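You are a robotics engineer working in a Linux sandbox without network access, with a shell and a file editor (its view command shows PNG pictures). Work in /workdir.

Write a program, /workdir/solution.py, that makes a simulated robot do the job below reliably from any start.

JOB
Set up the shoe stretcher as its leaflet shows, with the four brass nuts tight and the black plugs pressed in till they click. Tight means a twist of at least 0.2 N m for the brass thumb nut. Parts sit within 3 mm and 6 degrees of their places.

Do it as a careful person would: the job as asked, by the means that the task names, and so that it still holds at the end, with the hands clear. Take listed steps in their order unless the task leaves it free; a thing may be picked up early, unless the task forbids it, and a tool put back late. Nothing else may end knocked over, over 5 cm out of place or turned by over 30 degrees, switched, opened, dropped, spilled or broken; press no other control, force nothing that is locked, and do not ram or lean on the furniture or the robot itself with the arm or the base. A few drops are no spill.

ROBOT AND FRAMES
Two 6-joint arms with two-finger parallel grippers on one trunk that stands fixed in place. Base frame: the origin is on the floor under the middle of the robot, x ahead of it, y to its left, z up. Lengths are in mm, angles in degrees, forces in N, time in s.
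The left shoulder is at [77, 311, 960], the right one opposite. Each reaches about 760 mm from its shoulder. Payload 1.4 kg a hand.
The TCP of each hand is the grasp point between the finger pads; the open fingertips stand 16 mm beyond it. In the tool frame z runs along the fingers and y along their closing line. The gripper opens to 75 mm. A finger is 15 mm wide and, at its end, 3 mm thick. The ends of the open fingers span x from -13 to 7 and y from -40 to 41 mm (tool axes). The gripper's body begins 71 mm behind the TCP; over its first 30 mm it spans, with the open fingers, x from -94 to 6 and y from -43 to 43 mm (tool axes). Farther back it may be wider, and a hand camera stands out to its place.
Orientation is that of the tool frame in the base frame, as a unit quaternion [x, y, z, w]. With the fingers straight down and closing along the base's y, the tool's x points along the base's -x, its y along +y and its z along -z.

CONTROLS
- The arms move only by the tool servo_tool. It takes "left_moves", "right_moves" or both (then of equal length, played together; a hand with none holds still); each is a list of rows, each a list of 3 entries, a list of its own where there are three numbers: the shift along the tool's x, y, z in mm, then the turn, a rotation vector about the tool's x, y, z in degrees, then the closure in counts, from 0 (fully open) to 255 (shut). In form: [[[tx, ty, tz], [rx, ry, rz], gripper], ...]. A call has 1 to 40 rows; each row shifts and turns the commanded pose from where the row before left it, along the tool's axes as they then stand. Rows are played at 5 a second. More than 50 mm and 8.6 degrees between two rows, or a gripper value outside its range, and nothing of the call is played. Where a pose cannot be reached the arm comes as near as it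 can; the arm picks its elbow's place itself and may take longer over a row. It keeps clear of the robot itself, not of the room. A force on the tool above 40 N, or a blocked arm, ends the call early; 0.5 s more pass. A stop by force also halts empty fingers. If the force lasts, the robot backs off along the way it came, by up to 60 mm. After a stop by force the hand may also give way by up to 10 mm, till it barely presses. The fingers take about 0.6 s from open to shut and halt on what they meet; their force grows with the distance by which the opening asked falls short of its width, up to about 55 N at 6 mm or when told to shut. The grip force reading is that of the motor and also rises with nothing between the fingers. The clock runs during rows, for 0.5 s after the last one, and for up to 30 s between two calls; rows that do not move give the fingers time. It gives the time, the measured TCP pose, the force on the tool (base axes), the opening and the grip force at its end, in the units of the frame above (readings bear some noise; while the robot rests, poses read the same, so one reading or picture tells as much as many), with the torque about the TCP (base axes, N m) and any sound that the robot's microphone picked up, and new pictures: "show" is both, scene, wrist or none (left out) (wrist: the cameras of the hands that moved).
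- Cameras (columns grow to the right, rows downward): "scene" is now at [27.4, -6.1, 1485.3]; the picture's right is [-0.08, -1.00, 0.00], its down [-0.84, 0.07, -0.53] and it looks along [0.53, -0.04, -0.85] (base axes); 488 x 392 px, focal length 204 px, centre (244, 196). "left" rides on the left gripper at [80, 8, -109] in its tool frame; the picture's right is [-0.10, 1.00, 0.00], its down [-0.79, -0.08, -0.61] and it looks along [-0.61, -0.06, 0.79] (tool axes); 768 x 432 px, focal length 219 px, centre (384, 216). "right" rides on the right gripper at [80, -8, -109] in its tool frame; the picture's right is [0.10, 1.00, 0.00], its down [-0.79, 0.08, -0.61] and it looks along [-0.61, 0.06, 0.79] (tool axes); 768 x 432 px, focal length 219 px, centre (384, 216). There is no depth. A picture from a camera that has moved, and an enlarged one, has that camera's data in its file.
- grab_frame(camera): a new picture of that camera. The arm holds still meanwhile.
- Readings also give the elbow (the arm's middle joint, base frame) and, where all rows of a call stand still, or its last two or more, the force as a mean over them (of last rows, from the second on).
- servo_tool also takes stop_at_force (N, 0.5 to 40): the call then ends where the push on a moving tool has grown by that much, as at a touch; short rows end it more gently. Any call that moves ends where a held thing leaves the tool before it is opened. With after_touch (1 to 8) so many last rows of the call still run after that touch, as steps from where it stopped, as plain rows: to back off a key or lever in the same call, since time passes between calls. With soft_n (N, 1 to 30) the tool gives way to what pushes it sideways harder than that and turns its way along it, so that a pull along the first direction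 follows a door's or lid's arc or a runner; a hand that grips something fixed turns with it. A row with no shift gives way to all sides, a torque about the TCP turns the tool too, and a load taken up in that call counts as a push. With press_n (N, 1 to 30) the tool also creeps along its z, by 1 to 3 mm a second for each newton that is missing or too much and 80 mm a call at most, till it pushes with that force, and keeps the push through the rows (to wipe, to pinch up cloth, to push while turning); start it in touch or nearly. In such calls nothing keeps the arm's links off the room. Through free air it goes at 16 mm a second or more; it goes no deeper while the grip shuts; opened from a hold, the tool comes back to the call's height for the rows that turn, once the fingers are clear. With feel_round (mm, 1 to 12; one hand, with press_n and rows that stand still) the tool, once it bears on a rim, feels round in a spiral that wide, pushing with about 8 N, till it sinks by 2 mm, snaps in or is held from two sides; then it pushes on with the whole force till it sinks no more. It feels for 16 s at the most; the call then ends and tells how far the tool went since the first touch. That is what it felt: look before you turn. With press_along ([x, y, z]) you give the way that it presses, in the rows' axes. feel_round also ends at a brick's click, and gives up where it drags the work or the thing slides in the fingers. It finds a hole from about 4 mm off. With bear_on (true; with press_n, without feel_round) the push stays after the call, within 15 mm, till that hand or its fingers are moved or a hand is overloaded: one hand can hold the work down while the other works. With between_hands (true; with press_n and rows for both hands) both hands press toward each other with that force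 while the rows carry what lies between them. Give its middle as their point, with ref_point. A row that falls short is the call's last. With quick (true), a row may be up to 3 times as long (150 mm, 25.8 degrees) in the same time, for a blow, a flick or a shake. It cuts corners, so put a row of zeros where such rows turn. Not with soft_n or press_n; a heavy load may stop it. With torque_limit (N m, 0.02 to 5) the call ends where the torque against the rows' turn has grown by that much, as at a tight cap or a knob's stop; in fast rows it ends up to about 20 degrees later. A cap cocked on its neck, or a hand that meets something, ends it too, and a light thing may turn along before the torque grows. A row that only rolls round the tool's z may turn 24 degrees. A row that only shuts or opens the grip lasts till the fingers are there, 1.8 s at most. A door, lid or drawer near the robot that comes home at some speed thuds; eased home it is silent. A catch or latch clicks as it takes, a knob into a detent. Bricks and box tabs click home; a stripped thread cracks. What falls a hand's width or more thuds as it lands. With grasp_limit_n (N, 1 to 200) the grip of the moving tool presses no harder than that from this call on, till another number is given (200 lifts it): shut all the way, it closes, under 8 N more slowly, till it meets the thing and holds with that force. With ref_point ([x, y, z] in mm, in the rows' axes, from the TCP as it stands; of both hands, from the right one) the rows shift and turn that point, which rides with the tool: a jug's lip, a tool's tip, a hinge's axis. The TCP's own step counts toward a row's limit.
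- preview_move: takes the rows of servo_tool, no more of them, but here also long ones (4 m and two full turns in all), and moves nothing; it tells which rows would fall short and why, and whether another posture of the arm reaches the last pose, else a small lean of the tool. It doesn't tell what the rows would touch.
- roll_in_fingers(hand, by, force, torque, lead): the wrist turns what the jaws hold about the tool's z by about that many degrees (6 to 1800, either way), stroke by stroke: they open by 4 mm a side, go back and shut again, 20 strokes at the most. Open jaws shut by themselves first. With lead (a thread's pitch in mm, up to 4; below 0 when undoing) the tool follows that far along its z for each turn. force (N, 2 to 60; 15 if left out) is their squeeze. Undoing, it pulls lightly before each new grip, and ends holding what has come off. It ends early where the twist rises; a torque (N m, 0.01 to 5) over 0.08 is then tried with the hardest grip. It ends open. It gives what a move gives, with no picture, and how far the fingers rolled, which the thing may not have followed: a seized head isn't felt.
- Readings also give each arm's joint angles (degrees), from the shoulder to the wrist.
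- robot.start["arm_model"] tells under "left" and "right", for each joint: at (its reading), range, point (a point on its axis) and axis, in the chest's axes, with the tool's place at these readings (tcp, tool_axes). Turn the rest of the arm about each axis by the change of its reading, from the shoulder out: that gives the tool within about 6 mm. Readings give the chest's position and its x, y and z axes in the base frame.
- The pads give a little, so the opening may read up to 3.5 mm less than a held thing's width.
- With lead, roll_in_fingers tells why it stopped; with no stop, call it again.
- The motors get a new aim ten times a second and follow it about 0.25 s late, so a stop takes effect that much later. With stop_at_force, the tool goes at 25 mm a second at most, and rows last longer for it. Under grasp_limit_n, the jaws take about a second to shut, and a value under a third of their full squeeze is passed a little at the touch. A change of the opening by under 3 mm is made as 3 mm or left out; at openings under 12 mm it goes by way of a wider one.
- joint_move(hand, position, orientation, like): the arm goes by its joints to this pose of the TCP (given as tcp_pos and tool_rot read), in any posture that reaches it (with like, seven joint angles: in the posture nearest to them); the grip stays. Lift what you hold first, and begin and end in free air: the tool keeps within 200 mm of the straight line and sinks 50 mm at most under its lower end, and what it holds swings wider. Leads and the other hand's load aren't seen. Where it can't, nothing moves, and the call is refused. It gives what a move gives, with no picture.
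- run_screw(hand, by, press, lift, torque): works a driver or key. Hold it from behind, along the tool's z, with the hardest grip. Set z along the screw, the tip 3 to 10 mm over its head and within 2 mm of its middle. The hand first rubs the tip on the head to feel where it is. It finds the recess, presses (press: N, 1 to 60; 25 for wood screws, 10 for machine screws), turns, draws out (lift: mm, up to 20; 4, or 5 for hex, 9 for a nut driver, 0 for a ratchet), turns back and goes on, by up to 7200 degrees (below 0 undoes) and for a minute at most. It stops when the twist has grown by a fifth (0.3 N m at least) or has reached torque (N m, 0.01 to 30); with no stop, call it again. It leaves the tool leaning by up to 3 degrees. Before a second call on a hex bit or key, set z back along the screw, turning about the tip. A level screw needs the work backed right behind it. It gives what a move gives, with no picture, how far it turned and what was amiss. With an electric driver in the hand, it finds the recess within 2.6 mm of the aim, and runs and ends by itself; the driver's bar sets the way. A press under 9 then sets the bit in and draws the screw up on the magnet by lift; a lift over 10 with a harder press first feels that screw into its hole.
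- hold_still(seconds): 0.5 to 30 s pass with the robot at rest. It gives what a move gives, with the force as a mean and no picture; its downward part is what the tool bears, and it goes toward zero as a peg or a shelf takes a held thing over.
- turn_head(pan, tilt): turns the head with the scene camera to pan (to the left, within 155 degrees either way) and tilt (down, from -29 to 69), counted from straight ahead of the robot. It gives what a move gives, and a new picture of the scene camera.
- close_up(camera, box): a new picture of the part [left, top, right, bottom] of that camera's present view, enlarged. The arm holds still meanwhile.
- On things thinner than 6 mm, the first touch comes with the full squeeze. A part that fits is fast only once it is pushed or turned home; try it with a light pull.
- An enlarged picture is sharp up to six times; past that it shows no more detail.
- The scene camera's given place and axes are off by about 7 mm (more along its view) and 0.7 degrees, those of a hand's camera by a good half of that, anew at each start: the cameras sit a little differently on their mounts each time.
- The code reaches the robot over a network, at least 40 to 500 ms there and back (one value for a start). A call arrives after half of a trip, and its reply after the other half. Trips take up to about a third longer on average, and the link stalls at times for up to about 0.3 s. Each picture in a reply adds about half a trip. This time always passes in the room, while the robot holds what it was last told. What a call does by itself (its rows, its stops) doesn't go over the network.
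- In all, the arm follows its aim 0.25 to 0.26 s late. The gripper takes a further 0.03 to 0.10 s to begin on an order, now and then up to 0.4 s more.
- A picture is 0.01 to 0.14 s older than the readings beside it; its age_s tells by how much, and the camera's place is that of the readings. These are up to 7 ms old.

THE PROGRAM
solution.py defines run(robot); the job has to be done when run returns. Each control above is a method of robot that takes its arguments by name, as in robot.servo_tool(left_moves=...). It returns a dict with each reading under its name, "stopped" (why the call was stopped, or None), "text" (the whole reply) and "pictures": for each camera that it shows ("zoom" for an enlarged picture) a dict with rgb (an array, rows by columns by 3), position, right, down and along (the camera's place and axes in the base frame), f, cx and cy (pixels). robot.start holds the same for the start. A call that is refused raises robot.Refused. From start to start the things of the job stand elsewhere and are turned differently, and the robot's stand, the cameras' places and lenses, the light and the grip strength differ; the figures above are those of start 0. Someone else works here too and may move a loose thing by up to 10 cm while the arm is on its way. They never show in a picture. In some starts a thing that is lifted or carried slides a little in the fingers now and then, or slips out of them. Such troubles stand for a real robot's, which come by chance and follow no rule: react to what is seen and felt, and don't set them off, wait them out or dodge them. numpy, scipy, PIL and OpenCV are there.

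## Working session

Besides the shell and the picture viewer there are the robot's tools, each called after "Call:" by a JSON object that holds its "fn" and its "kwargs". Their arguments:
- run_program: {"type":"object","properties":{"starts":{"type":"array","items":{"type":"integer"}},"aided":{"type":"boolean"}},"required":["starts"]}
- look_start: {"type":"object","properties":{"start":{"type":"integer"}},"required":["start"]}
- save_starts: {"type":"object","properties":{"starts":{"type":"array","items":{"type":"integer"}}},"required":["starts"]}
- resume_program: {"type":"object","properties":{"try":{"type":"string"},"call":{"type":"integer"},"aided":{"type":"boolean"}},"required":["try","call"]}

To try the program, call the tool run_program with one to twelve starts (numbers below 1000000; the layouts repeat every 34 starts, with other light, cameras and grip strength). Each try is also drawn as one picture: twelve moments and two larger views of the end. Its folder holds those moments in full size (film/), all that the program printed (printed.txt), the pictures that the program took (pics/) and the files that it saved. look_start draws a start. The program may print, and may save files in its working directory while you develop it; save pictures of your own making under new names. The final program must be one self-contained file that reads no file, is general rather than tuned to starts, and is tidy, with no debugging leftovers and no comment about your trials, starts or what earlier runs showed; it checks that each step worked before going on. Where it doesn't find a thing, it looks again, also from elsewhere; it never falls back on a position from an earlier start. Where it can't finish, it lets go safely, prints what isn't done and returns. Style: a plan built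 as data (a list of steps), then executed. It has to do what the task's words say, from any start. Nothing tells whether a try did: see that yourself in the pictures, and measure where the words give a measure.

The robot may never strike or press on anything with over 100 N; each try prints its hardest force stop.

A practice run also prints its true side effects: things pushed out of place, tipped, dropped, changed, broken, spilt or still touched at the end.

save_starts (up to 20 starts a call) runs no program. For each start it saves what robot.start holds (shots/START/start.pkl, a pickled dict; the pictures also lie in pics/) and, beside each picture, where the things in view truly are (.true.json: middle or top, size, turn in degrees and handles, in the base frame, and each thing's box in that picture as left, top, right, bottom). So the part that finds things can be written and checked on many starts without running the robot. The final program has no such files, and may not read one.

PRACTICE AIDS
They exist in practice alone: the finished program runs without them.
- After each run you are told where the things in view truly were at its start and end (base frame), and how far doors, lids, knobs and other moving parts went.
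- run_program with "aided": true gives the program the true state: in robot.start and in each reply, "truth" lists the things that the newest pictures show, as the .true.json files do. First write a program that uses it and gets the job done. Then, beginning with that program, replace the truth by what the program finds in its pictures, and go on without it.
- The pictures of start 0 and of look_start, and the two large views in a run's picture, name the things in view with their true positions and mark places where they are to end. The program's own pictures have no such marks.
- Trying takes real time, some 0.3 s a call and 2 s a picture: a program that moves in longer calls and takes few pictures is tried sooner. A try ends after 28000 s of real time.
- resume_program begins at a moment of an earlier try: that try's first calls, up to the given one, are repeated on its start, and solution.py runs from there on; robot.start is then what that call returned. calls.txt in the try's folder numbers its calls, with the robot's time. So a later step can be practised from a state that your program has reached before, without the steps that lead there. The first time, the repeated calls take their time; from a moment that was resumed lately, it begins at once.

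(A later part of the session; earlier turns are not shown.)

```bash
cd /workdir && cat src/g_plans.py src/h_job.py
```

```text
# ---------------------------------------------------------------- planning grasps and ways

ROOM_COST = np.array([np.inf, 14, 6, 3, 1.6, 1, .5, .25, .1, 0])
OPENINGS = ((15, .2), (11, .5), (8, 1), (5.5, 2.5))
REGRASP, HOVER = 2.5, 40.
BITE = (-2, 0, 9)
TILTS = np.arange(-30, 56, 5)
# Where along a part its sides are gripped, and how far above its underside the fingertips end.
GRIPS = {"heel riser": ((14, 4, 28), (2.5,)), "heel block": ((14, 4, 28), (12, 19)), "instep block": ((10, 2), (3,)),
         "wedge": ((-8, 8), (9, 15)), "inner toe": ((62, 50, 74), (8, 13)), "outer toe": ((45, 56, 34), (8, 13))}


def square_holds(kind):
    """Firm holds on a resting part: x, y, the fingers' heading, their tilts, the tips' height, and a cost."""
    if kind == "nut":
        return [(x, 0, 0, TILTS, low, .4 * (x != 0) + .6 * (low > 4)) for x in (0, -4, 3) for low in (3.5, 6.5)]
    if kind == "plug":
        return [(-6, 0, 180, (-35, -33), 2.2, 0), (-1, 0, 0, (48, 52, 55), 2.2, .5)]
    xs, lows = GRIPS[kind.replace("left ", "").replace("right ", "")]
    solid = SHAPES[kind].solids[0]
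    rim, found = solid.samples[(solid.samples[:, 2] < .1) & (np.abs(solid.along[:, 0]) > .7)], []
    for rank, x in enumerate(xs):
        near = rim[np.abs(rim[:, 0] - x) < 7]
        slope, y = np.mean([np.polyfit(side[:, 0] - x, side[:, 1], 1) for side in (near[near[:, 1] > 0], near[near[:, 1] < 0])], 0)
        found += [(x, y, np.degrees(slope) + back, TILTS, low, .3 * rank + .4 * (low > lows[0]))
                  for back in (0, 180) for low in lows]
    if kind == "wedge":
        found += [(9.5, 0, yaw, TILTS, low, .4 * (low > lows[0]) - .5) for yaw in (90, 270) for low in lows]
    middle = SHAPES[kind].centre
    return [(x - middle[0], y - middle[1], *rest) for x, y, *rest in found]


def rough_holds(kind):
    """Holds that only serve to move a part to a better place: as above, and a sideways lean."""
    low = {"plug": 2.5, "nut": 3.5}.get(kind) or square_holds(kind)[0][4]
    yaws = {"nut": [0], "plug": range(0, 360, 15), "wedge": range(0, 360, 15), "instep block": range(0, 360, 15)}.get(
        kind, [back + skew for back in (0, 180) for skew in (-24, -12, 0, 12, 24)])
    for yaw in yaws:
        skew = min(abs(wrap(2 * yaw)) / 2, 12 + abs(wrap(4 * yaw)) / 4)
        ahead = turn("z", yaw)[:2, 0]
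        for back, aside in ((0, 0), (-5, 0), (0, 12), (0, -12), (0, 24), (0, -24))[:4 if kind == "plug" else 6]:
            yield (*(back * ahead), yaw, (-15, -5, 10, 25, 40, 50, 56), low, .3 + min(skew / 6, 3) + abs(aside) / 4 - back / 5, aside)


class Grasps:
    """The poses of the tool in a part's frame that grip it; a firm one is square enough to fit the part with."""

    def __init__(self, kind):
        points, rows = at(RESTING[kind], SURFACES[kind]), []
        holds = [(*hold, 0, True) for hold in square_holds(kind)] + [(*hold, False) for hold in rough_holds(kind)]
        for x, y, yaw, tilts, low, cost, aside, firm in holds:
            place = shift(x, y) @ turn("z", yaw)
            local = at(inv(place), points)
            across = local[np.abs(local[:, 0]) < 35, 1]
            width = np.ptp(across) + 10 * np.radians(abs(aside)) * (kind != "plug")
            for hand in turn("x", aside) @ hand_pose(0, np.array(tilts)):
                lowest = at(hand, box((-5, 6.5), (-width / 2 - 8, width / 2 + 8), (16,)))[:, 2].min()
                bite = at(hand, BITE)
                pose = place @ shift(-bite[0], (across.min() + across.max()) / 2 - bite[1], low - lowest) @ hand
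                if at(pose, (0, 0, 16))[2] < points[:, 2].max() - 5:
                    rows.append((inv(RESTING[kind]) @ pose, width, cost, firm))
        self.pose, self.width, self.cost, self.firm = (np.array(column) for column in zip(*rows))


SURFACES = {kind: np.vstack([np.vstack([solid.points, solid.samples[::3], solid.centre]) for solid in shape.solids])
            for kind, shape in SHAPES.items()}
GRASPS = {kind: Grasps(kind) for kind in SHAPES}


def catches(kind, seat):
    """The heights above its seat at which a part can catch on a pin or on the edge of a hole."""
    if kind == "plug":
        return [9.1]
    if "toe" in kind:
        return [PIN_TOP, PIN_TOP - 6]
    return [top - seat[2, 3] for top in (POST_TOP, 46, DOWEL_TOP)[:1 if kind == "nut" else 3]]


def spins(kind, seated):
    """The turns about its own axis that leave a part as it is, as far as a grasp goes."""
    return turn("z", np.arange(0, 360, 15. if seated else 10.) if kind == "nut" or kind == "plug" and seated else np.zeros(1))


def assess(arm, relief, tools, width, rise=HOVER):
    """What it costs to come straight down to each tool pose, and how wide the fingers should be there."""
    cost, gap = np.full(tools.shape[:-2], np.inf), np.zeros(tools.shape[:-2])
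    q = arm.calibration.joints(tools)
    ok = within(q) & (tools[..., 2, 2] < -.2)
    above = q.copy()
    above[ok] = arm.calibration.joints(shift(z=rise) @ tools[ok])
    ok &= within(above)
    width = np.broadcast_to(width, ok.shape)
    for k in np.array_split(np.argwhere(ok), ok.sum() // 1000 + 1):
        k = tuple(k.T)
        frames = arm.calibration.frames(q[k])
        body = ROOM_COST[relief.room(body_points(arm, frames), 3, 1)]
        reach = np.linalg.norm(finger_points(0.)[:, ::2], axis=1)
        gaps = np.minimum([width[k] + more for more, _ in OPENINGS], 75)
        fingers = [ROOM_COST[relief.room(at(frames[6], finger_points(wide)), 1 + reach / 50, ramp(reach, 40, 200))]
                   + extra + 3 * ramp(wide - width[k], more, 0) + np.where(wide < width[k] + 2, np.inf, 0)
                   for wide, (more, extra) in zip(gaps, OPENINGS)]
        limits = np.minimum(np.minimum(q[k], above[k]) - LOWEST, HIGHEST - np.maximum(q[k], above[k]))
        cramped = 2 * ramp(limits[:, 2:], np.array([28, 14, 14, 14]), 3).max(1)
        steep = (np.degrees(np.arccos(np.clip(-frames[6][:, 2, 2], -1, 1))) / 55) ** 2 + .3 * frames[6][:, 2, 0].clip(0)
        cost[k] = body + np.min(fingers, 0) + cramped + steep
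        gap[k] = np.take_along_axis(gaps, np.argmin(fingers, 0)[None], 0)[0]
    return cost, gap


def best_spin(arm, relief, kind, poses, grasps, widths, seated=False):
    """For each pose of a part and each grasp: the cost, the tool's pose and the opening."""
    tools = poses[:, None, None] @ spins(kind, seated)[:, None] @ grasps
    if seated:
        cost, gap = assess(arm, relief, shift(z=4 * (kind == "plug")) @ tools, widths, max(HOVER, catches(kind, poses[0])[0] + 25))
    else:
        cost, gap = assess(arm, relief, tools, widths)
    i, j = np.indices((len(poses), len(grasps)))
    k = cost.argmin(1)
    return cost[i, k, j], tools[i, k, j], gap[i, k, j]


class Route:
    """The cheapest way of a part to its seat: which hand takes it how, and where it may be set down on the way."""

    def __init__(self, room, relief, part, seat):
        kind, grasps = part.kind, GRASPS[part.kind]

        def costs(poses, wanted, seated=False):
            """By arm, pose and grasp."""
            table = np.full((len(room.arms), len(poses), len(grasps.cost)), np.inf)
            for arm, row, k in zip(room.arms, table, np.broadcast_to(wanted, table.shape[::2])):
                if k.any():
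                    row[:, k] = best_spin(arm, relief, kind, poses, grasps.pose[k], grasps.width[k], seated)[0]
            return table

        def cheapest(table, count):
            return np.isfinite(table) & (table <= np.sort(table, None)[count])

        take = costs(part.pose[None], True)[:, 0] + grasps.cost
        fit = costs(seat[None], grasps.firm, True)[:, 0] + grasps.cost
        total, self.stops, self.rest = take + fit, np.zeros((0, 4, 4)), np.zeros(0)
        if total.min() > 3 + REGRASP:
            stops = room.stops(relief, kind)
            rest = (costs(stops, cheapest(fit, 7)) + fit[:, None]).min((0, 2)) + REGRASP
            k = np.argsort(rest)[:40]
            self.stops, self.rest = stops[k], rest[k]
            total = np.minimum(total, take + (costs(self.stops, cheapest(take, 30)) + self.rest[:, None]).min(1, initial=np.inf))
            if total.min() > 6 + 2 * REGRASP:
                k = np.r_[k[:15], np.arange(len(stops))[::len(stops) // 45 * 2 + 1]]
                self.stops, rest = stops[k], rest[k]
                legs = costs(self.stops, (grasps.cost < .4) | cheapest(take, 30))
                onward = (legs + rest[:, None]).min(1, keepdims=True, initial=np.inf)
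                self.rest = np.minimum(rest, (legs + onward).min((0, 2)) + REGRASP)
                total = np.minimum(total, take + (legs + self.rest[:, None]).min(1, initial=np.inf))
        a, g = np.unravel_index(total.argmin(), total.shape)
        self.cost, self.arm, self.grasp, self.width = total[a, g], room.arms[a], grasps.pose[g], grasps.width[g]
        self.direct = self.cost == take[a, g] + fit[a, g]
        self.take, self.fit, self.firm = take.min(), fit.min(), grasps.firm[g]


def hand_room(arm, relief, q, gap, held):
    """The margins that the hand, and the points that it holds, keep on their way at these joint angles."""
    frames = arm.calibration.frames(q)
    points = np.concatenate([body_points(arm, frames), at(frames[6], np.vstack([finger_points(gap), held]))], -2)
    return np.where(within(q, 1), relief.room(points, 3, 1), -1)


def plan_way(arm, relief, end, gap, held):
    """Joint angles from where the arm stands to end: straight up, over whatever is between, and straight down."""
    def climb(q):
        tool = arm.calibration.frames(q)[6]
        path = arm.calibration.joints(shift(z=np.arange(0, 170, 10.)) @ tool)
        path += q - path[0] if within(path[0], -5) else 0
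        path[0] = q
        room = np.minimum(hand_room(arm, relief, np.nan_to_num(path), gap, held), len(Relief.MARGINS))
        room[1:][np.cumsum(~within(path[1:], 1)) > 0] = -2
        return path[:room.argmax() + 1], max(room.max(), 0)

    (up, first), (down, last) = climb(arm.q), climb(end)
    drawn_in = [np.r_[q[0], PARKED[1:4], q[4:]] for q in (up[-1], down[-1])]
    lifts = np.arange(0, 60, 2.)[:, None] * (0, -1, 0, 0, 0, 0)
    for spare in (0, 2, 4, 9):
        for corners in ([up[-1], down[-1]], [up[-1], *drawn_in, down[-1]]):
            path = np.vstack([up[-1:], *(arm.swing_path(a, b, 15) for a, b in zip(corners, corners[1:]))])
            way = np.arange(len(path))
            wanted = np.minimum(np.minimum(first + way // 2, last + way[::-1] // 2), len(Relief.MARGINS)) - spare
            clear = np.array([hand_room(arm, relief, q + lifts, gap, held) for q in path]) >= wanted[:, None]
            lift = np.where(clear.any(1), clear.argmax(1), np.inf)
            lift = (lift[:, None] - np.maximum(np.abs(way[:, None] - way) - 1, 0)).max(0)
            if np.isfinite(lift).all() and clear[way, lift.astype(int)].all():
                over = path + lifts[lift.astype(int)]
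                return np.vstack([up[1:][::-2][::-1], arm.swing_path(up[-1], over[0]), over[1:][::-2][::-1],
                                  arm.swing_path(over[-1], down[-1]), down[:-1][::2][::-1]])
    raise Trouble("no way for the hand was found")


# ---------------------------------------------------------------- looking

NOTHING = np.zeros((0, 3))
# Places of the hand over the plate (x, outward, z, inward heading, tilt) from which it is calibrated.
CALIBRATION_VIEWS = ((-120, 90, 170, 20, 15), (-40, 100, 130, 45, 25), (-60, 60, 130, 100, 15), (0, 160, 110, 80, 35),
                     (0, 90, 120, 0, 35), (-90, 40, 110, -40, 20), (-130, 70, 110, 0, -10), (-60, 120, 110, 0, 45))


def note(*words):
    pass


def widths_for(doubt):
    deviation = np.sqrt(doubt[:3, :3].trace() + 4 * doubt[3:, 3:].trace())
    return [width for width in (40, 28, 20, 14, 9, 6, 3) if width < 2.5 * deviation + 3] + [1.5, 1]


class Eyes:
    """Keeps the knowledge of the room and the arms' calibration up to date."""

    def __init__(self, robot):
        self.link = Link(robot)
        self.arms = list(self.link.arms.values())
        for arm in self.arms:
            arm.white = white_of(robot.start["pictures"][arm.name]["rgb"])
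        self.room = None

    def travel(self, arm, q, held=NOTHING, without=None, rest=2):
        """Takes the arm to joint angles q round everything known, with the other arm out of the way."""
        for other in self.arms:
            if other is not arm:
                self.park(other)
        if not within(q, 0):
            raise Trouble("the place is out of reach")
        if np.abs(q - arm.q).max() > 25:
            arm.bias, arm.misses = np.zeros(3), 0
        for _ in range(3):
            stopped = arm.send(arm.lead(plan_way(arm, self.room.relief(without), q, max(arm.gap, 1.), held)), rest=rest)
            if stopped:
                raise Trouble(stopped)
            miss = untwist(inv(links(arm.sign, q)[6]) @ arm.measured)
            if np.linalg.norm(miss[:3]) < 12 and np.linalg.norm(miss[3:]) < 2.5:
                return
            note("travel missed", miss)
            arm.relax()
        raise Trouble("the arm did not get to its place")

    def park(self, arm):
        if np.abs(arm.q - PARKED).max() > 6:
            way = plan_way(arm, self.room.relief(), PARKED, max(arm.gap, 1.), NOTHING) if self.room else arm.swing_path(arm.q, PARKED)
            arm.send(arm.lead(way))

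    def overview(self):
        for arm in self.arms:
            self.park(arm)
        self.link.call("turn_head", pan=2, tilt=60)
        view = View(self.link.overview(box((175, 830), (-520, 580), (740,))))
        plate = find_plate(view)
        if plate is None:
            raise Trouble("the base plate was not found")
        return view, inv(plate)

    def survey(self):
        view, camera = self.overview()
        plate = view.given @ inv(camera)
        for arm in self.arms:
            arm.calibration.base = inv(shift(*plate[:2, 3], 757) @ turn("z", heading(plate)))
        self.room = Room(None, None, [], self.arms)
        self.take_in(find_parts(view, camera, SHAPES, *SEARCHED))
        self.room.table, self.room.clutter = survey_table(view, camera, [(PLATE, np.eye(4))] + self.room.things())

    def missing(self):
        return [kind for kind in SHAPES if sum(part.kind == kind for part in self.room.parts) < STOCK[kind]]

    def take_in(self, found):
        """Adds newly found parts, as far as the kit has them."""
        for part in found:
            if part.merit > SURE and (np.abs(part.middle()[:2]) > (150, 125)).any() and part.kind in self.missing() and not any(part.overlaps(known) for known in self.room.parts):
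                self.room.parts.append(part)

    def cover(self, arm, without=None):
        """What may stand in the way of the hand camera's view."""
        world = inv(arm.camera())
        return [(hand_shape(arm.gap + 1), inv(arm.calibration.camera())), (SLAB, world @ arm.calibration.robot()),
                *((part.shape, world @ part.pose) for part in self.room.parts if part is not without)]

    def see_plate(self, arm, view):
        calibration, guess = arm.calibration, inv(arm.camera())
        doubt = carried(calibration.camera_doubt(arm.q, arm.play), guess)
        fit = track(view, PLATE, guess, doubt, self.cover(arm), widths_for(doubt))
        note("plate", fit.share, fit.holes, fit.length, untwist(inv(arm.tool()) @ inv(calibration.camera() @ fit.pose)))
        if fit.share > .5 and fit.length > 150:
            calibration.learn(arm.q, arm.play, fit)
            return True
        return False

    def calibrate(self, arm):
        calibration, good = arm.calibration, 0
        arm.set_grip(75)
        for x, y, z, yaw, tilt in CALIBRATION_VIEWS:
            poses = shift(x - np.arange(0, 200, 20.), -arm.sign * y, z) @ hand_pose(arm.sign * yaw, tilt)
            q = calibration.joints(poses)
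            q = q[within(q, 8)]
            q = q[hand_room(arm, self.room.relief(), q, 75., NOTHING) == len(Relief.MARGINS)]
            if len(q):
                self.travel(arm, q[0], rest=4)
                view = arm.look()
                good += self.see_plate(arm, view)
                tool = inv(calibration.camera())
                doubt = carried(calibration.doubt[18:24, 18:24], tool) + spread(.3, .3, .3, .1, .1, .1)
                fit = track(view, fingers_shape(arm.gap), tool, doubt, [(Shape([Solid(PALM)]), tool)], (8, 5, 3, 1.5, 1))
                if fit.share > .5:
                    calibration.learn_fingers(fit)
        if good < 4:
            raise Trouble(f"the {arm.name} hand's camera could not be calibrated")

    def close_look(self, arm, part, margin):
        return arm.look(at(part.pose, part.shape.centre) + box((-1, 1), (-1, 1), (-.6, .6)) * (.75 * part.shape.radius + margin))

    def see_loose(self, arm, part):
        """Refines a loose part's pose; gives how much higher it looks to this arm than it is, or None if it is not there."""
        view, camera, cover = self.close_look(arm, part, 16), arm.camera(), self.cover(arm, part)
        flat = RESTING[part.kind]
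        doubt = carried(spread(6, 6, 2, .4, .4, .01 if part.kind == "nut" else 8), flat)
        fit = track(view, part.shape, inv(camera) @ part.pose, doubt, cover, (12, 8, 5, 3, 1.5, 1, 1))
        pose = camera @ fit.pose
        note("loose", part.kind, fit.share, fit.holes, untwist(flat @ inv(part.pose) @ pose @ inv(flat)))
        if fit.share < .6:
            return None
        part.pose = resting(part.kind, *spot(part.kind, pose), part.floor)
        return (pose @ inv(flat))[2, 3] - part.floor

    def see_held(self, arm, part, grasp):
        """The tool's pose in the frame of the part that it holds, or None."""
        part.pose = arm.tool() @ inv(grasp)
        view, mount = self.close_look(arm, part, 10), arm.calibration.camera()
        for deviations in ((1.5, .7, 1.5, 1.5, 2.5, 2), (6, 1, 6, 3, 12, 6)):
            doubt = carried(spread(*deviations), inv(grasp))
            fit = track(view, part.shape, inv(grasp @ mount), doubt, self.cover(arm, part)[:1], widths_for(doubt / 9))
            note("held", part.kind, fit.share, fit.holes, untwist(inv(grasp) @ inv(mount @ fit.pose)))
            if fit.share > .65:
                return inv(mount @ fit.pose)
        return None

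    def look_over(self, point):
        """Brings a hand's camera high over a point; gives the arm, or None if none gets there."""
        hands = hand_pose(np.arange(0, 360, 30.)[:, None], np.arange(-25, 36, 10.)).reshape(-1, 4, 4)
        relief, choices = self.room.relief(), []
        for arm in self.arms:
            tools = shift(*(point - at(hands @ arm.calibration.mount, [(0, -90, 220)])[:, 0]).T) @ hands
            eyes = (tools @ arm.calibration.mount)[:, :3, 3]
            robot = inv(arm.calibration.robot())
            hidden = [SLAB.solids[0].hides(eye, at(robot, [point]), 25.)[0] for eye in at(robot, eyes)]
            cost = assess(arm, relief, tools, 58., 0)[0] + 8 * (1 - unit(eyes - point)[:, 2]) + 5. * np.array(hidden)
            choices.append((cost.min() + (np.abs(arm.q - PARKED).max() < 6) / 2, arm, tools[cost.argmin()]))
        cost, arm, tool = min(choices, key=lambda choice: choice[0])
        if not np.isfinite(cost):
            return None
        self.travel(arm, arm.calibration.joints(tool), rest=3)
        return arm

    def search(self, kind):
        """Looks for a missing part with the head's camera, and then with the hands' along the robot's front."""
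        view, camera = self.overview()
        self.take_in(find_parts(view, camera, self.missing(), *SEARCHED))
        self.room.lost = []
        for y in (-360, -180, 0, 180, 360):
            if kind not in self.missing():
                return
            point = at(self.arms[0].calibration.robot(), (215, y, 0)) * (1, 1, 0) + (0, 0, TABLE)
            arm = self.look_over(point)
            if arm:
                view = arm.look(point + box((-75, 75), (-125, 125), (0,)))
                self.take_in(find_parts(view, arm.camera(), self.missing(), point[:2] - (60, 110), point[:2] + (60, 110),
                                        self.cover(arm)[:2]))
```

```bash
cd /workdir && cat src/i_hands.py src/z_plan.py dev/lab.py solution.py build.py
```

```text
# ---------------------------------------------------------------- handling

DOWN = np.array([0, 0, -1.])


class Hold:
    """A part in a hand; grasp is the tool's pose in the part's frame."""

    def __init__(self, arm, part, grasp):
        self.arm, self.part, self.grasp, self.width = arm, part, grasp, arm.gap + 1
        self.taken = resting(part.kind, 0, 0, 0) @ grasp

    def pose(self):
        return self.arm.tool() @ inv(self.grasp)

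    def laying_grasp(self):
        """The grasp to lay the part down with: the hand leans as when it took it, if the part will then settle flat."""
        pose = self.taken @ inv(self.grasp)
        if lean(pose @ inv(RESTING[self.part.kind])) > 25:
            return self.grasp
        sunk = max(TABLE - at(pose, self.part.shape.points)[:, 2].min(), 0)
        return inv(resting(self.part.kind, *spot(self.part.kind, pose))) @ shift(z=sunk) @ self.taken


class Hands(Eyes):
    """Picks parts up, sets them down and fits them."""

    hold = None

    def move(self, arm, tool, step=8., rest=2):
        stopped = arm.line(shift(*-arm.bias) @ tool, step, rest=rest)
        if stopped:
            raise Trouble(stopped)

    def sink(self, arm, tool, height, tolerance):
        """Comes straight down to a pose from this height, again until the miss (along, across the fingers, up) is small."""
        across = turn("z", heading(tool @ turn("z", 90)) - 90)[:3, :3]
        for tries in range(8):
            if tries or arm.tool()[2, 3] < tool[2, 3] + height - 6:
                self.move(arm, shift(z=height) @ tool, 12, 1)
            self.move(arm, tool, 6, 3)
            miss = arm.tool()[:3, 3] - tool[:3, 3]
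            note("sink", miss @ across, arm.bias)
            arm.correct(miss)
            if (np.abs(miss @ across) < np.multiply(tolerance, 1 + tries / 10)).all():
                return
        raise Trouble("the hand did not get to its place")

    def best_tool(self, arm, part, pose, grasp, width, seated=False):
        return [x[0, 0] for x in best_spin(arm, self.room.relief(part), part.kind, pose[None], grasp[None], width, seated)]

    def approach(self, part, seat):
        """Brings a hand over the part and looks at it there; gives the route, and how high the part looks."""
        looked, higher = None, 0
        for _ in range(4):
            route = Route(self.room, self.room.relief(part), part, seat)
            note("route", part.kind, route.arm.name, route.cost, route.take, route.fit, route.direct, route.firm)
            if not np.isfinite(route.cost):
                raise Trouble(f"no way to grip the {part.kind} was found")
            arm = route.arm
            if looked is arm:
                return route, higher
            _, tool, gap = self.best_tool(arm, part, part.pose, route.grasp, route.width)
            arm.set_grip(gap)
            heights = np.arange(HOVER + 90 * ramp(-tool[2, 0], .3, .82), HOVER - 1, -10)
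            q = arm.calibration.joints(shift(z=heights) @ tool)
            self.travel(arm, q[within(q, 1)][0], rest=3)
            looked, higher = arm, self.see_loose(arm, part)
            if higher is None:
                self.room.lose(part)
                raise Trouble(f"the {part.kind} is not where it was")
        raise Trouble(f"no hand settled on the {part.kind}")

    def pick(self, part, seat):
        route, higher = self.approach(part, seat)
        arm, small = route.arm, part.kind in ("plug", "nut")
        _, tool, gap = self.best_tool(arm, part, part.pose, route.grasp, route.width)
        tool = shift(z=higher) @ tool
        depth = at(part.pose, part.shape.points)[:, 2].max() + higher - at(tool, (0, 0, 16))[2] + 9
        if abs(arm.gap - gap) > 1.5:
            arm.set_grip(gap)
        self.travel(arm, arm.calibration.joints(shift(z=max(HOVER, depth + 15)) @ tool), rest=1)
        self.sink(arm, shift(z=depth) @ tool, 18, (3, (gap - route.width) / 4, 3))
        self.sink(arm, tool, depth, (1.8, 1.3, 1.5) if small else (4, 3, 2))
        grasp = route.grasp @ twist(untwist(inv(tool) @ arm.tool()) * (1, 0, 1, 0, 1, 0))
        if small:
            arm.set_grip(0, rest=10, grasp_limit_n=6)
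            note("touched", arm.gap)
        arm.set_grip(0, rest=6, grasp_limit_n=200)
        note("gripped", arm.gap, route.width)
        if arm.gap < route.width * .6 - 2:
            self.let_go(arm, gap)
            raise Trouble(f"the {part.kind} was missed")
        self.hold = Hold(arm, part, grasp)
        self.move(arm, shift(z=25) @ arm.tool(), rest=3)
        return route

    def fetch(self, part, seat):
        """Gets a part into a hand so that it can be fitted; gives the seat as turned for that hand, and the opening there."""
        for _ in range(6):
            route = self.pick(part, seat)
            hold = self.hold
            seen = self.see_held(hold.arm, part, hold.grasp)
            if seen is not None:
                hold.grasp = seen
                cost, tool, gap = self.best_tool(hold.arm, part, seat, seen, hold.width, True)
                note("fit cost", cost)
                if route.firm and cost < route.rest.min(initial=np.inf) + 3:
                    return shift(*seat[:3, 3]) @ turn("z", heading(tool @ inv(seen))), gap
            self.set_down(route.stops, route.rest)
        raise Trouble(f"the {part.kind} could not be held the right way")

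    def carry(self, pose):
        hold = self.hold
        q = hold.arm.calibration.joints(pose @ hold.grasp)
        self.travel(hold.arm, q, at(inv(hold.grasp), SURFACES[hold.part.kind]), hold.part, rest=3)

    def let_go(self, arm, gap):
        arm.set_grip(gap)
        self.hold = None
        self.move(arm, shift(z=HOVER) @ arm.tool(), 6)

    def set_down(self, stops=(), rest=0.):
        """Lays the held part on the table, at the stop from which the rest of its way is cheapest."""
        arm, part, relief = self.hold.arm, self.hold.part, self.room.relief(self.hold.part)
        if not len(stops):
            stops, rest = self.room.stops(relief, part.kind), 0.
        grasp = self.hold.laying_grasp()
        cost, tools, gaps = (x[:, 0] for x in best_spin(arm, relief, part.kind, shift(z=3) @ stops, grasp[None], self.hold.width))
        k = (cost + rest + np.linalg.norm(tools[:, :2, 3] - arm.tool()[:2, 3], axis=1) / 1000).argmin()
        note("set down", cost[k], (cost + rest)[k], np.array(spot(part.kind, stops[k])))
        if not np.isfinite(cost[k]):
            raise Trouble(f"there is no place to lay the {part.kind}")
        self.carry(shift(z=HOVER) @ tools[k] @ inv(self.hold.grasp))
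        self.move(arm, shift(z=-5) @ tools[k], 5)
        note("laid", untwist(inv(tools[k]) @ arm.tool()), arm.force)
        part.pose, part.floor = resting(part.kind, *spot(part.kind, arm.tool() @ inv(grasp))), TABLE
        self.let_go(arm, gaps[k])

    def push(self, arm, point, forces, rest=3):
        """Exerts these forces in turn at a point of the hand, from where it stands."""
        stopped = arm.send([arm.q + arm.yielding(arm.q, point, force) for force in forces], rest=rest)
        if stopped:
            raise Trouble(stopped)

    def shake(self, pose, strength):
        """Bears down on the held part while rocking it sideways and about its upright axis."""
        arm, place = self.hold.arm, self.hold.pose()[:3, 3]
        phase = np.linspace(0, 4 * np.pi, 33)[1:]
        sideways = (3.5 + strength) * np.sin(phase)[:, None] * np.where(phase[:, None] <= 2 * np.pi, (1, 0, 0), (0, 1, 0))
        poses = shift(*place) @ turn("z", (1 + .8 * strength) * np.sin(1.5 * phase)) @ frame(pose[:3, :3], (0, 0, 0))
        path = arm.calibration.joints(poses @ self.hold.grasp)
        leads = [arm.yielding(q, place, force + (3 + strength) * DOWN) for q, force in zip(path, sideways)]
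        stopped = arm.send(arm.lead(path) + leads, rest=1)
        if stopped:
            raise Trouble(stopped)

    def look_again(self):
        """Measures anew where the hand is and how the part lies in it."""
        hold = self.hold
        self.see_plate(hold.arm, hold.arm.look())
        seen = self.see_held(hold.arm, hold.part, hold.grasp)
        if seen is None:
            raise Trouble(f"the {hold.part.kind} is not seen in the hand")
        hold.grasp = seen

    def thread_on(self, seat):
        """Lowers the held part until it has caught its first pin or hole."""
        hold, arm, top, hunt = self.hold, self.hold.arm, catches(self.hold.part.kind, seat)[0], Hunt()
        self.carry(shift(z=top + 20) @ seat)
        for tries in range(30):
            aim = shift(*hunt.aim()) @ seat
            if tries % 5 == 0:
                self.look_again()
                if not np.isfinite(assess(arm, self.room.relief(hold.part), (shift(z=8) @ seat @ hold.grasp)[None], hold.width - 4, top + 8)[0][0]):
                    raise Trouble(f"the {hold.part.kind} has turned in the fingers")
                self.move(arm, shift(z=top + 16) @ aim @ hold.grasp, 12, 1)
            self.move(arm, shift(z=top - 5.5) @ aim @ hold.grasp, 5)
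            miss = hold.pose()[:3, 3] - aim[:3, 3]
            note("peck", miss - (0, 0, top), hunt.aim(), arm.bias, untwist(inv(aim) @ hold.pose())[3:], arm.force)
            if miss[2] < top - 2.6:
                return
            hunt.missed(miss[:2] + hunt.aim())
            arm.correct(miss * (1, 1, 0))
            self.move(arm, shift(*hunt.aim(), top + 16) @ seat @ hold.grasp, 12, 3 if tries % 5 == 4 else 1)
        raise Trouble(f"the {hold.part.kind} did not catch")

    def work_down(self, seat, pitched):
        """Slides a part that has caught down its pins, shaking it where it sticks; gives the height that is left."""
        def height():
            return hold.pose()[2, 3] - seat[2, 3]

        hold, stuck = self.hold, 0
        while height() > 2.6 and stuck < 4:
            before = height()
            level = max([level for level in catches(hold.part.kind, seat) if level < before + 2.2] + [3])
            pose = pitched if level > 3 else seat
            if stuck:
                self.shake(pose, stuck)
            else:
                self.move(hold.arm, shift(z=level - 5.5) @ pose @ hold.grasp, 5)
            note("down", stuck, level, untwist(inv(seat) @ hold.pose()), hold.arm.force)
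            stuck = 0 if height() < level - 2.2 or height() < before - 2.5 and stuck else stuck + 1
        return height()

    def slide_on(self, part, seat):
        """Fits a part over its pins."""
        seat, gap = self.fetch(part, seat)
        arm, pitched = self.hold.arm, seat @ turn("y", -3.5 * ("toe" in part.kind))
        self.thread_on(pitched)
        left = self.work_down(seat, pitched)
        part.pose, part.fitted = shift(z=left * (left > 2.6)) @ seat, True
        self.let_go(arm, gap)
        return arm

    def touch_pose(self, point, without=None):
        """The arm and the tool's pose that best set the shut fingertips on a point."""
        hands = hand_pose(np.arange(0, 360, 15.)[:, None], np.arange(-15, 50, 5.)).reshape(-1, 4, 4)
        tips = at(hands, [(2, 0, 16)])[:, 0]
        tips[:, 2] = at(hands, [(-2.8, 0, 16), (5, 0, 16)])[..., 2].min(1)
        tools, relief, choices = shift(*(point - tips).T) @ hands, self.room.relief(without), []
        for arm in self.arms:
            for cost, tool, q in zip(assess(arm, relief, tools, 0.)[0], tools, arm.calibration.joints(tools)):
                if np.isfinite(cost):
                    choices.append((cost + 3 * np.linalg.norm(arm.yielding(q, point, DOWN)[3:]), arm, tool))
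        if not choices:
            raise Trouble("no hand can get there")
        return min(choices, key=lambda choice: choice[0])[1:]

    def plug_in(self, part, seat):
        """Stands a plug in its hole."""
        seat, gap = self.fetch(part, seat)
        arm = self.hold.arm
        self.thread_on(seat)
        self.move(arm, shift(z=-1) @ seat @ self.hold.grasp, 5)
        note("in", untwist(inv(seat) @ self.hold.pose()), arm.force)
        part.pose, part.fitted = shift(z=2) @ seat, True
        self.let_go(arm, gap)

    def press_home(self, part):
        """Presses a plug that stands in its hole until it clicks."""
        arm, tool = self.touch_pose(at(part.pose, (0, 0, 13)), part)
        self.travel(arm, arm.calibration.joints(shift(z=30) @ tool), rest=3)
        self.see_plate(arm, arm.look())
        fit = track(self.close_look(arm, part, 10), part.shape, inv(arm.camera()) @ part.pose, spread(1.5, 1.5, .7, 1, 1, .01),
                    self.cover(arm, part)[:1], (4, 2.5, 1.5, 1))
        off = (arm.camera() @ fit.pose)[:3, 3] - part.pose[:3, 3]
        note("standing", fit.share, off)
        tool, top = shift(*off[:2]) @ tool, at(part.pose, (0, 0, 13))
        arm.set_grip(0, rest=5)
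        self.sink(arm, shift(z=4) @ tool, 14, (1.8, 1.3, 2.5))
        self.move(arm, shift(z=-2) @ tool, 4)
        self.link.heard.clear()
        for force in (8, 14, 18, 21, 24, 27):
            self.push(arm, top, np.outer((force - 3, force), DOWN))
            note("push", force, arm.tool()[:3, 3] - tool[:3, 3], arm.force)
            if "snap" in " ".join(self.link.heard):
                break
        self.push(arm, top, np.outer((.6 * force, .3 * force, 0), DOWN), 0)
        self.move(arm, shift(z=30) @ tool)


class Hunt:
    """Where a pin or hole may be, given the places where a part has missed it."""

    PLACES = np.stack(np.meshgrid(*[np.arange(-5, 5.1, .5)] * 2, indexing="ij"), -1)

    def __init__(self):
        self.chance = (1 + (self.PLACES ** 2).sum(-1) / 3) ** -2.5

    def missed(self, place):
        self.chance *= 1 - .8 * ramp(np.linalg.norm(self.PLACES - place, axis=-1), 1.8, .6)

    def aim(self):
        return self.PLACES.reshape(-1, 2)[ndimage.gaussian_filter(self.chance, 2).argmax()]


# ---------------------------------------------------------------- the job

BOTH = (("left", 1), ("right", -1))


def seat(x, y, z=0.):
    return shift(x, y, z)


PLAN = [
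    *(("heel riser", seat(HEEL_POST, s * STRETCHER)) for _, s in BOTH),
    *(("wedge", seat(INSTEP_POST, s * STRETCHER)) for _, s in BOTH),
    *((f"{side} inner toe", seat(INNER_PIN[0], s * INNER_PIN[1])) for side, s in BOTH),
    *((f"{side} outer toe", seat(OUTER_PIN[0], s * OUTER_PIN[1])) for side, s in BOTH),
    *(("plug", seat(x, s * y, 26)) for x, y in ((64.2, 39.7), (56.3, 95)) for _, s in BOTH),
    *(("instep block", seat(INSTEP_POST, s * STRETCHER, 26)) for _, s in BOTH),
    *(("heel block", seat(HEEL_POST, s * STRETCHER, 12)) for _, s in BOTH),
    *(("nut", seat(x, s * STRETCHER, 46)) for x in (INSTEP_POST, HEEL_POST) for _, s in BOTH),
]
"""dev harness: overlays, logs, checkpoints"""
import os
os.environ.setdefault("OMP_NUM_THREADS","1"); os.environ.setdefault("OPENBLAS_NUM_THREADS","1")
import core as K, numpy as np, cv2, pickle, copy, time, traceback
from core import *
np.set_printoptions(precision=1,suppress=True,linewidth=220)
N=[0]; LOG=[]; OV={"on":True}
def note(*w): print(N[0],*[("%.2f"%x if isinstance(x,float) else x) for x in w],file=open("notes.txt","a"))
K.note=note
_call=K.Link.call
KNOWN=("left_","right_","chest","head","right joints","left joints","text","stopped","pictures","clock","stops so far")
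def call(s,control,**kw):
    r=_call(s,control,**kw); N[0]+=1
    LOG.append({k:v for k,v in r.items() if k!="pictures"}|dict(n=N[0],call=control,kw=kw,cmd={h:a.command.copy() for h,a in s.arms.items()},q={h:a.q for h,a in s.arms.items()}))
    if r.get("stopped"): note("   !",control,r["stopped"])
    x={k:v for k,v in r.items() if not k.startswith(KNOWN) and not(isinstance(v,str) and v=="" and (k=="taken" or "f, cx" in k))}
    if x: note("   +",x)
    return r
K.Link.call=call
_track=K.track
def track(view,shape,guess,doubt,cover=(),*a,**k):
    f=_track(view,shape,guess,doubt,cover,*a,**k)
    kind=[k_ for k_,v in SHAPES.items() if v is shape]
    if kind and kind[0] in OV.get("dump",()) and view.size[0]<1000:
        os.makedirs("views",exist_ok=True); v=copy.copy(view); v.rgb=v.rgb.astype(np.float16); pickle.dump((kind[0],v,f.pose,cover[:1],f.share),open(f"views/{N[0]:04d}.pkl","wb"))
    if not OV["on"] or view.size[0]>1000: return f
    if OV.get("view") is not view: OV.update(view=view,im=np.uint8(np.clip(view.rgb[...,::-1]/255,0,1)**.7*255).copy(),n=N[0])
    im=OV["im"]
    for pose,col in ((guess,(0,0,255)),(f.pose,(0,255,0))):
        for u in view.pixels(at(pose,visible_edges(view,shape,pose,cover)[1])).round().astype(int): im[u[1]:u[1]+(2 if col[1] else 1),u[0]:u[0]+(2 if col[1] else 1)]=col
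    os.makedirs("ov",exist_ok=True); cv2.putText(im,str(OV["n"]),(3,16),0,.6,(255,0,255),2); cv2.imwrite(f"ov/{OV['n']:04d}.jpg",im,[1,88]); return f
K.track=track
def save(): pickle.dump(LOG,open("log.pkl","wb"))
def keep(name,job,extra=None):
    r=job.link.robot; job.link.robot=None; os.makedirs("ck",exist_ok=True); pickle.dump((job,extra,N[0]),open(f"ck/{name}.pkl","wb")); job.link.robot=r; note("CHECKPOINT",name)
def back(path,robot):
    job,extra,N[0]=pickle.load(open("/workdir/runs/"+path+".pkl","rb")); job.link.robot=robot; return job,extra
def txt():
    r=LOG[-1]; note("     TEXT",[l for l in r["text"].split("\n") if l.split(":")[0] not in r])
import sys; sys.path.insert(0,"/workdir/dev")
from lab import *
def run(robot):
  try:
    J,_=back("042_start16/ck/s14",robot); OV["dump"]=("instep block","heel block","nut"); J.room.lost=[]
    for i,(kind,S) in list(enumerate(PLAN))[15:16]:
      for _ in range(2):
        try:
          if kind in J.missing(): J.search(kind)
          ps=[p for p in J.room.parts if p.kind==kind and not p.fitted]
          cs=[Route(J.room,J.room.relief(p),p,S).cost for p in ps]; note(kind,np.array(cs)); p=ps[int(np.argmin(cs))]
          a=J.slide_on(p,S); J.close_look(a,p,10); break
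        except Trouble as t: note("TROUBLE",t)
      keep(f"s{i}",J)
    a=J.arms[0]; p=min([p for p in J.room.parts if p.kind=="nut"],key=lambda p:np.hypot(p.pose[0,3]-34,p.pose[1,3]-406))
    a.set_grip(75); V=[]
    for tilt,z in ((55,35),(40,40),(15,30)):
        T=shift(*p.pose[:2,3],TABLE+z)@hand_pose(-30,tilt)@shift(z=-12)
        J.travel(a,a.calibration.joints(T),rest=4); v=J.close_look(a,p,8); V.append((v,a.camera(),p.pose))
    pickle.dump(V,open("nutviews.pkl","wb"))
  except Exception: traceback.print_exc(file=sys.stdout)
  save()
import glob,sys
src="".join(open(f).read() for f in sorted(glob.glob("/workdir/src/[a-z]_*.py")))
open(sys.argv[1] if len(sys.argv)>1 else "/workdir/dev/core.py","w").write(src)
```

```bash
cd /workdir && cat dev/t10.py dev/refit.py dev/t3.py dev/t7.py; ls runs/043_start16 runs/043_start16/views | head -60
```

```text
from refit import *
N=pickle.load(open('/workdir/runs/043_start16/nutviews.pkl','rb'))
def nut(x): return Shape([Solid(lathe([(x[0],x[1]),(x[0],14-x[4]),(x[0]-x[4],14)]),"brass",1.5),Solid(lathe([(x[2],0),(x[2],x[1]+.5)]),"brass",1.5)],[(0,0,x[3])],lambda x:14+0*x)
x0=[12.9,5,9,4.1,.3]; V=[]; ims=[]
for v,c,p in N:
    f=track(v,nut(x0),inv(c)@p,spread(6,6,2,.4,.4,.01),(),(12,8,5,3,1.5,1,1)); V.append([v,f.pose,()]); print(f.share,f.holes,(c@f.pose)[:3,3])
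    im=np.uint8(np.clip(v.rgb[...,::-1]*1.3,0,255)).copy()
    for u in v.pixels(at(f.pose,visible_edges(v,nut(x0),f.pose,())[1])).round().astype(int): im[u[1]:u[1]+2,u[0]:u[0]+2]=(0,255,0)
    h,s,b=tones(v.rgb)
    ims.append(np.vstack([im[90:370,200:570],cv2.cvtColor(np.uint8(255*likeness('brass',v.rgb)),8)[90:370,200:570]]))
    print([(int(h[r,384-60]),round(float(s[r,384-60]),2)) for r in range(150,330,12)])
cv2.imwrite('/workdir/v/n.png',np.hstack(ims))
import sys,pickle,glob; sys.path.insert(0,'/workdir/dev')
from core import *
from scipy.optimize import minimize
np.set_printoptions(precision=2,suppress=True,linewidth=200)
def load(kind,runs):
    V=[]
    for r in runs:
        for f in sorted(glob.glob(f'/workdir/runs/{r}/views/*.pkl')):
            k,v,pose,cover,share=pickle.load(open(f,'rb'))
            if k==kind and share>.6: v.rgb=v.rgb.astype(np.float32); V.append([v,pose,cover])
    return V
def score(shape,V,update=False,doubt=spread(3,3,3,3,3,3)):
    out=[]
    for e in V:
        v,pose,cover=e
        f=track(v,shape,pose,doubt,cover,(1.5,1))
        st,pts,al,o,ln=visible_edges(v,shape,f.pose,cover); seen=at(f.pose,pts)
        n=np.cross(seen,al@f.pose[:3,:3].T); n=unit(n[:,:2]*np.sign((n*(o@f.pose[:3,:3].T)).sum(1))[:,None]); sc=v.f/seen[:,2]
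        c=np.zeros(len(pts)); ln=ln*np.linalg.norm(np.cross(unit(seen),al@f.pose[:3,:3].T),axis=1)
        for s in np.unique(st):
            k=st==s; off,g=find_edges(v,s,v.pixels(seen[k]),n[k],int(max(2,1.5*np.median(sc))))
            c[k]=np.where(g>.3,np.log1p((off/sc[k]/.2)**2),3)
        out.append(((c*ln).sum()/ln.sum(),f.share))
        if update: e[1]=f.pose
    return np.array(out)
def fit(make,x0,V,steps,n=4):
    x=np.array(x0,float); best=score(make(x),V,True)[:,0].mean(); print('start',best)
    steps=np.array(steps,float)
    for it in range(n):
        for i in range(len(x)):
            for s in (1,-1):
                moved=False
                for _ in range(6):
                    y=x.copy(); y[i]+=s*steps[i]; c=score(make(y),V)[:,0].mean()
                    if c<best-1e-4: x,best,moved=y,c,True
                    else: break
                if moved: break
        best=score(make(x),V,True)[:,0].mean(); steps*=.6; print(best,x)
    print(score(make(x),V).T); return x
import sys; sys.path.insert(0,"/workdir/dev")
from core import *
import pickle,glob,time
np.set_printoptions(precision=2,suppress=True,linewidth=200)
T=pickle.load(open("/workdir/dev/truth.pkl","rb"))
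NAME={"spreader wedge":"wedge","pressure plug":"plug","brass thumb nut":"nut"}
def survey(st): return View(pickle.load(open(glob.glob(f"/workdir/runs/02[567]_start{st}/survey.pkl")[0],"rb")))
if __name__=="__main__":
  for st in map(int,sys.argv[1:]):
    t=time.time(); v=survey(st); P=find_plate(v); cam=inv(P); PL=v.given@P; PL=shift(*PL[:2,3],757)@turn("z",heading(PL))
    parts=find_parts(v,cam,SHAPES,(-260,-520),(300,520)); out=f"{st} {time.time()-t:.0f}s plate {PL[:2,3].round()} "
    good=[];bad=[]
    for k in SHAPES:
        ps=[p for p in parts if p.kind==k]; good+=ps[:STOCK[k]]; bad+=ps[STOCK[k]:]
        if len(ps)<STOCK[k]: out+=f" MISSING {k}"
    E=[]
    for n,c,yaw in T[st]:
        k=NAME.get(n,n.replace(" half","")); ps=[p for p in good if p.kind==k]
        d=[at(PL,p.middle())[:2]-c[:2] for p in ps]
        if not d or min(map(np.linalg.norm,d))>30: out+=f" LOST {k}{c[:2]}"; continue
        i=np.argmin(list(map(np.linalg.norm,d))); dy=wrap(spot(k,ps[i].pose)[2]+heading(PL)-yaw-90); E.append(d[i])
        if k not in("nut","plug") and abs(dy)>4: out+=f" YAW {k} {dy:.0f}"
    E=np.array(E); out+=f" off {E.mean(0).round(1)} max {np.abs(E-E.mean(0)).max():.1f}"
    print(out); print("    worst",[(p.kind,round(float(p.merit),2)) for p in sorted(good,key=lambda p:p.merit)[:3]]); print("    false",[(p.kind,round(float(p.merit),2),p.middle()[:2].round()) for p in sorted(bad,key=lambda p:-p.merit)[:2]])
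    im=np.uint8(np.clip(v.rgb[...,::-1],0,255)).copy()
    for ps,col in ((good,(0,255,0)),(bad,(0,0,255))):
        for p in ps:
            M=P@p.pose
            for u in v.pixels(at(M,visible_edges(v,p.shape,M,())[1])).round().astype(int): im[u[1]:u[1]+2,u[0]:u[0]+2]=col
    cv2.imwrite(f"/workdir/v/det{st}.jpg",im)
from t6 import *
class A:
    def __init__(s,n,B): s.name=n; s.sign=SIDES[n]; s.calibration=Calibration(s.sign,B)
def room_of(st):
    PL,cam,ps=pickle.load(open("/workdir/dev/layouts.pkl","rb"))[st]
    try: table,H=pickle.load(open(f"/tmp/room{st}.pkl","rb"))
    except Exception:
        table,H=survey_table(remosaic(st),cam,[(PLATE,np.eye(4)),(FITTINGS,np.eye(4))]+[(SHAPES[k],p) for k,p in ps]); pickle.dump((table,H),open(f"/tmp/room{st}.pkl","wb"))
    return Room(table,H,[Part(k,p) for k,p in ps],[A(n,inv(PL)) for n in SIDES]),PL
if __name__=="__main__":
  print({k:len(g.cost) for k,g in GRASPS.items()},len(FINGER))
  for st in map(int,sys.argv[1:]):
    room,PL=room_of(st); t=time.time(); out=[]
    for i,(kind,S) in enumerate(PLAN):
        ps=sorted([p for p in room.parts if p.kind==kind and not p.fitted],key=lambda p:p.pose[1,3]); ys=sorted(s[1,3] for k,s in PLAN[i:] if k==kind)
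        if not ps: continue
        p=ps[min(ys.index(S[1,3]),len(ps)-1)]; r=Route(room,room.relief(p),p,S@shift(z=4*(kind=='plug')))
        x,y,yaw=spot(kind,p.pose); b=at(PL,(x,y,0))
        out.append("%s%s%.0f"%("".join(w[0] for w in kind.split()[-2:]),":" if r.direct else "~",r.cost)+(" [take %.1f fit %.1f at %d,%d,%d]"%(r.take,r.fit,*b[:2],yaw) if r.cost>(12 if kind!="plug" else 14) else "")); out=out[:len(out)-(r.cost<8)]
        p.pose,p.fitted=S,True
    print(st,"%.0fs"%(time.time()-t),*out)
runs/043_start16:
calls.txt
ck
film
film.png
log.pkl
notes.txt
nutviews.pkl
ov
pics
printed.txt
solution.py
views

runs/043_start16/views:
0624.pkl
0643.pkl
0649.pkl
0653.pkl
```

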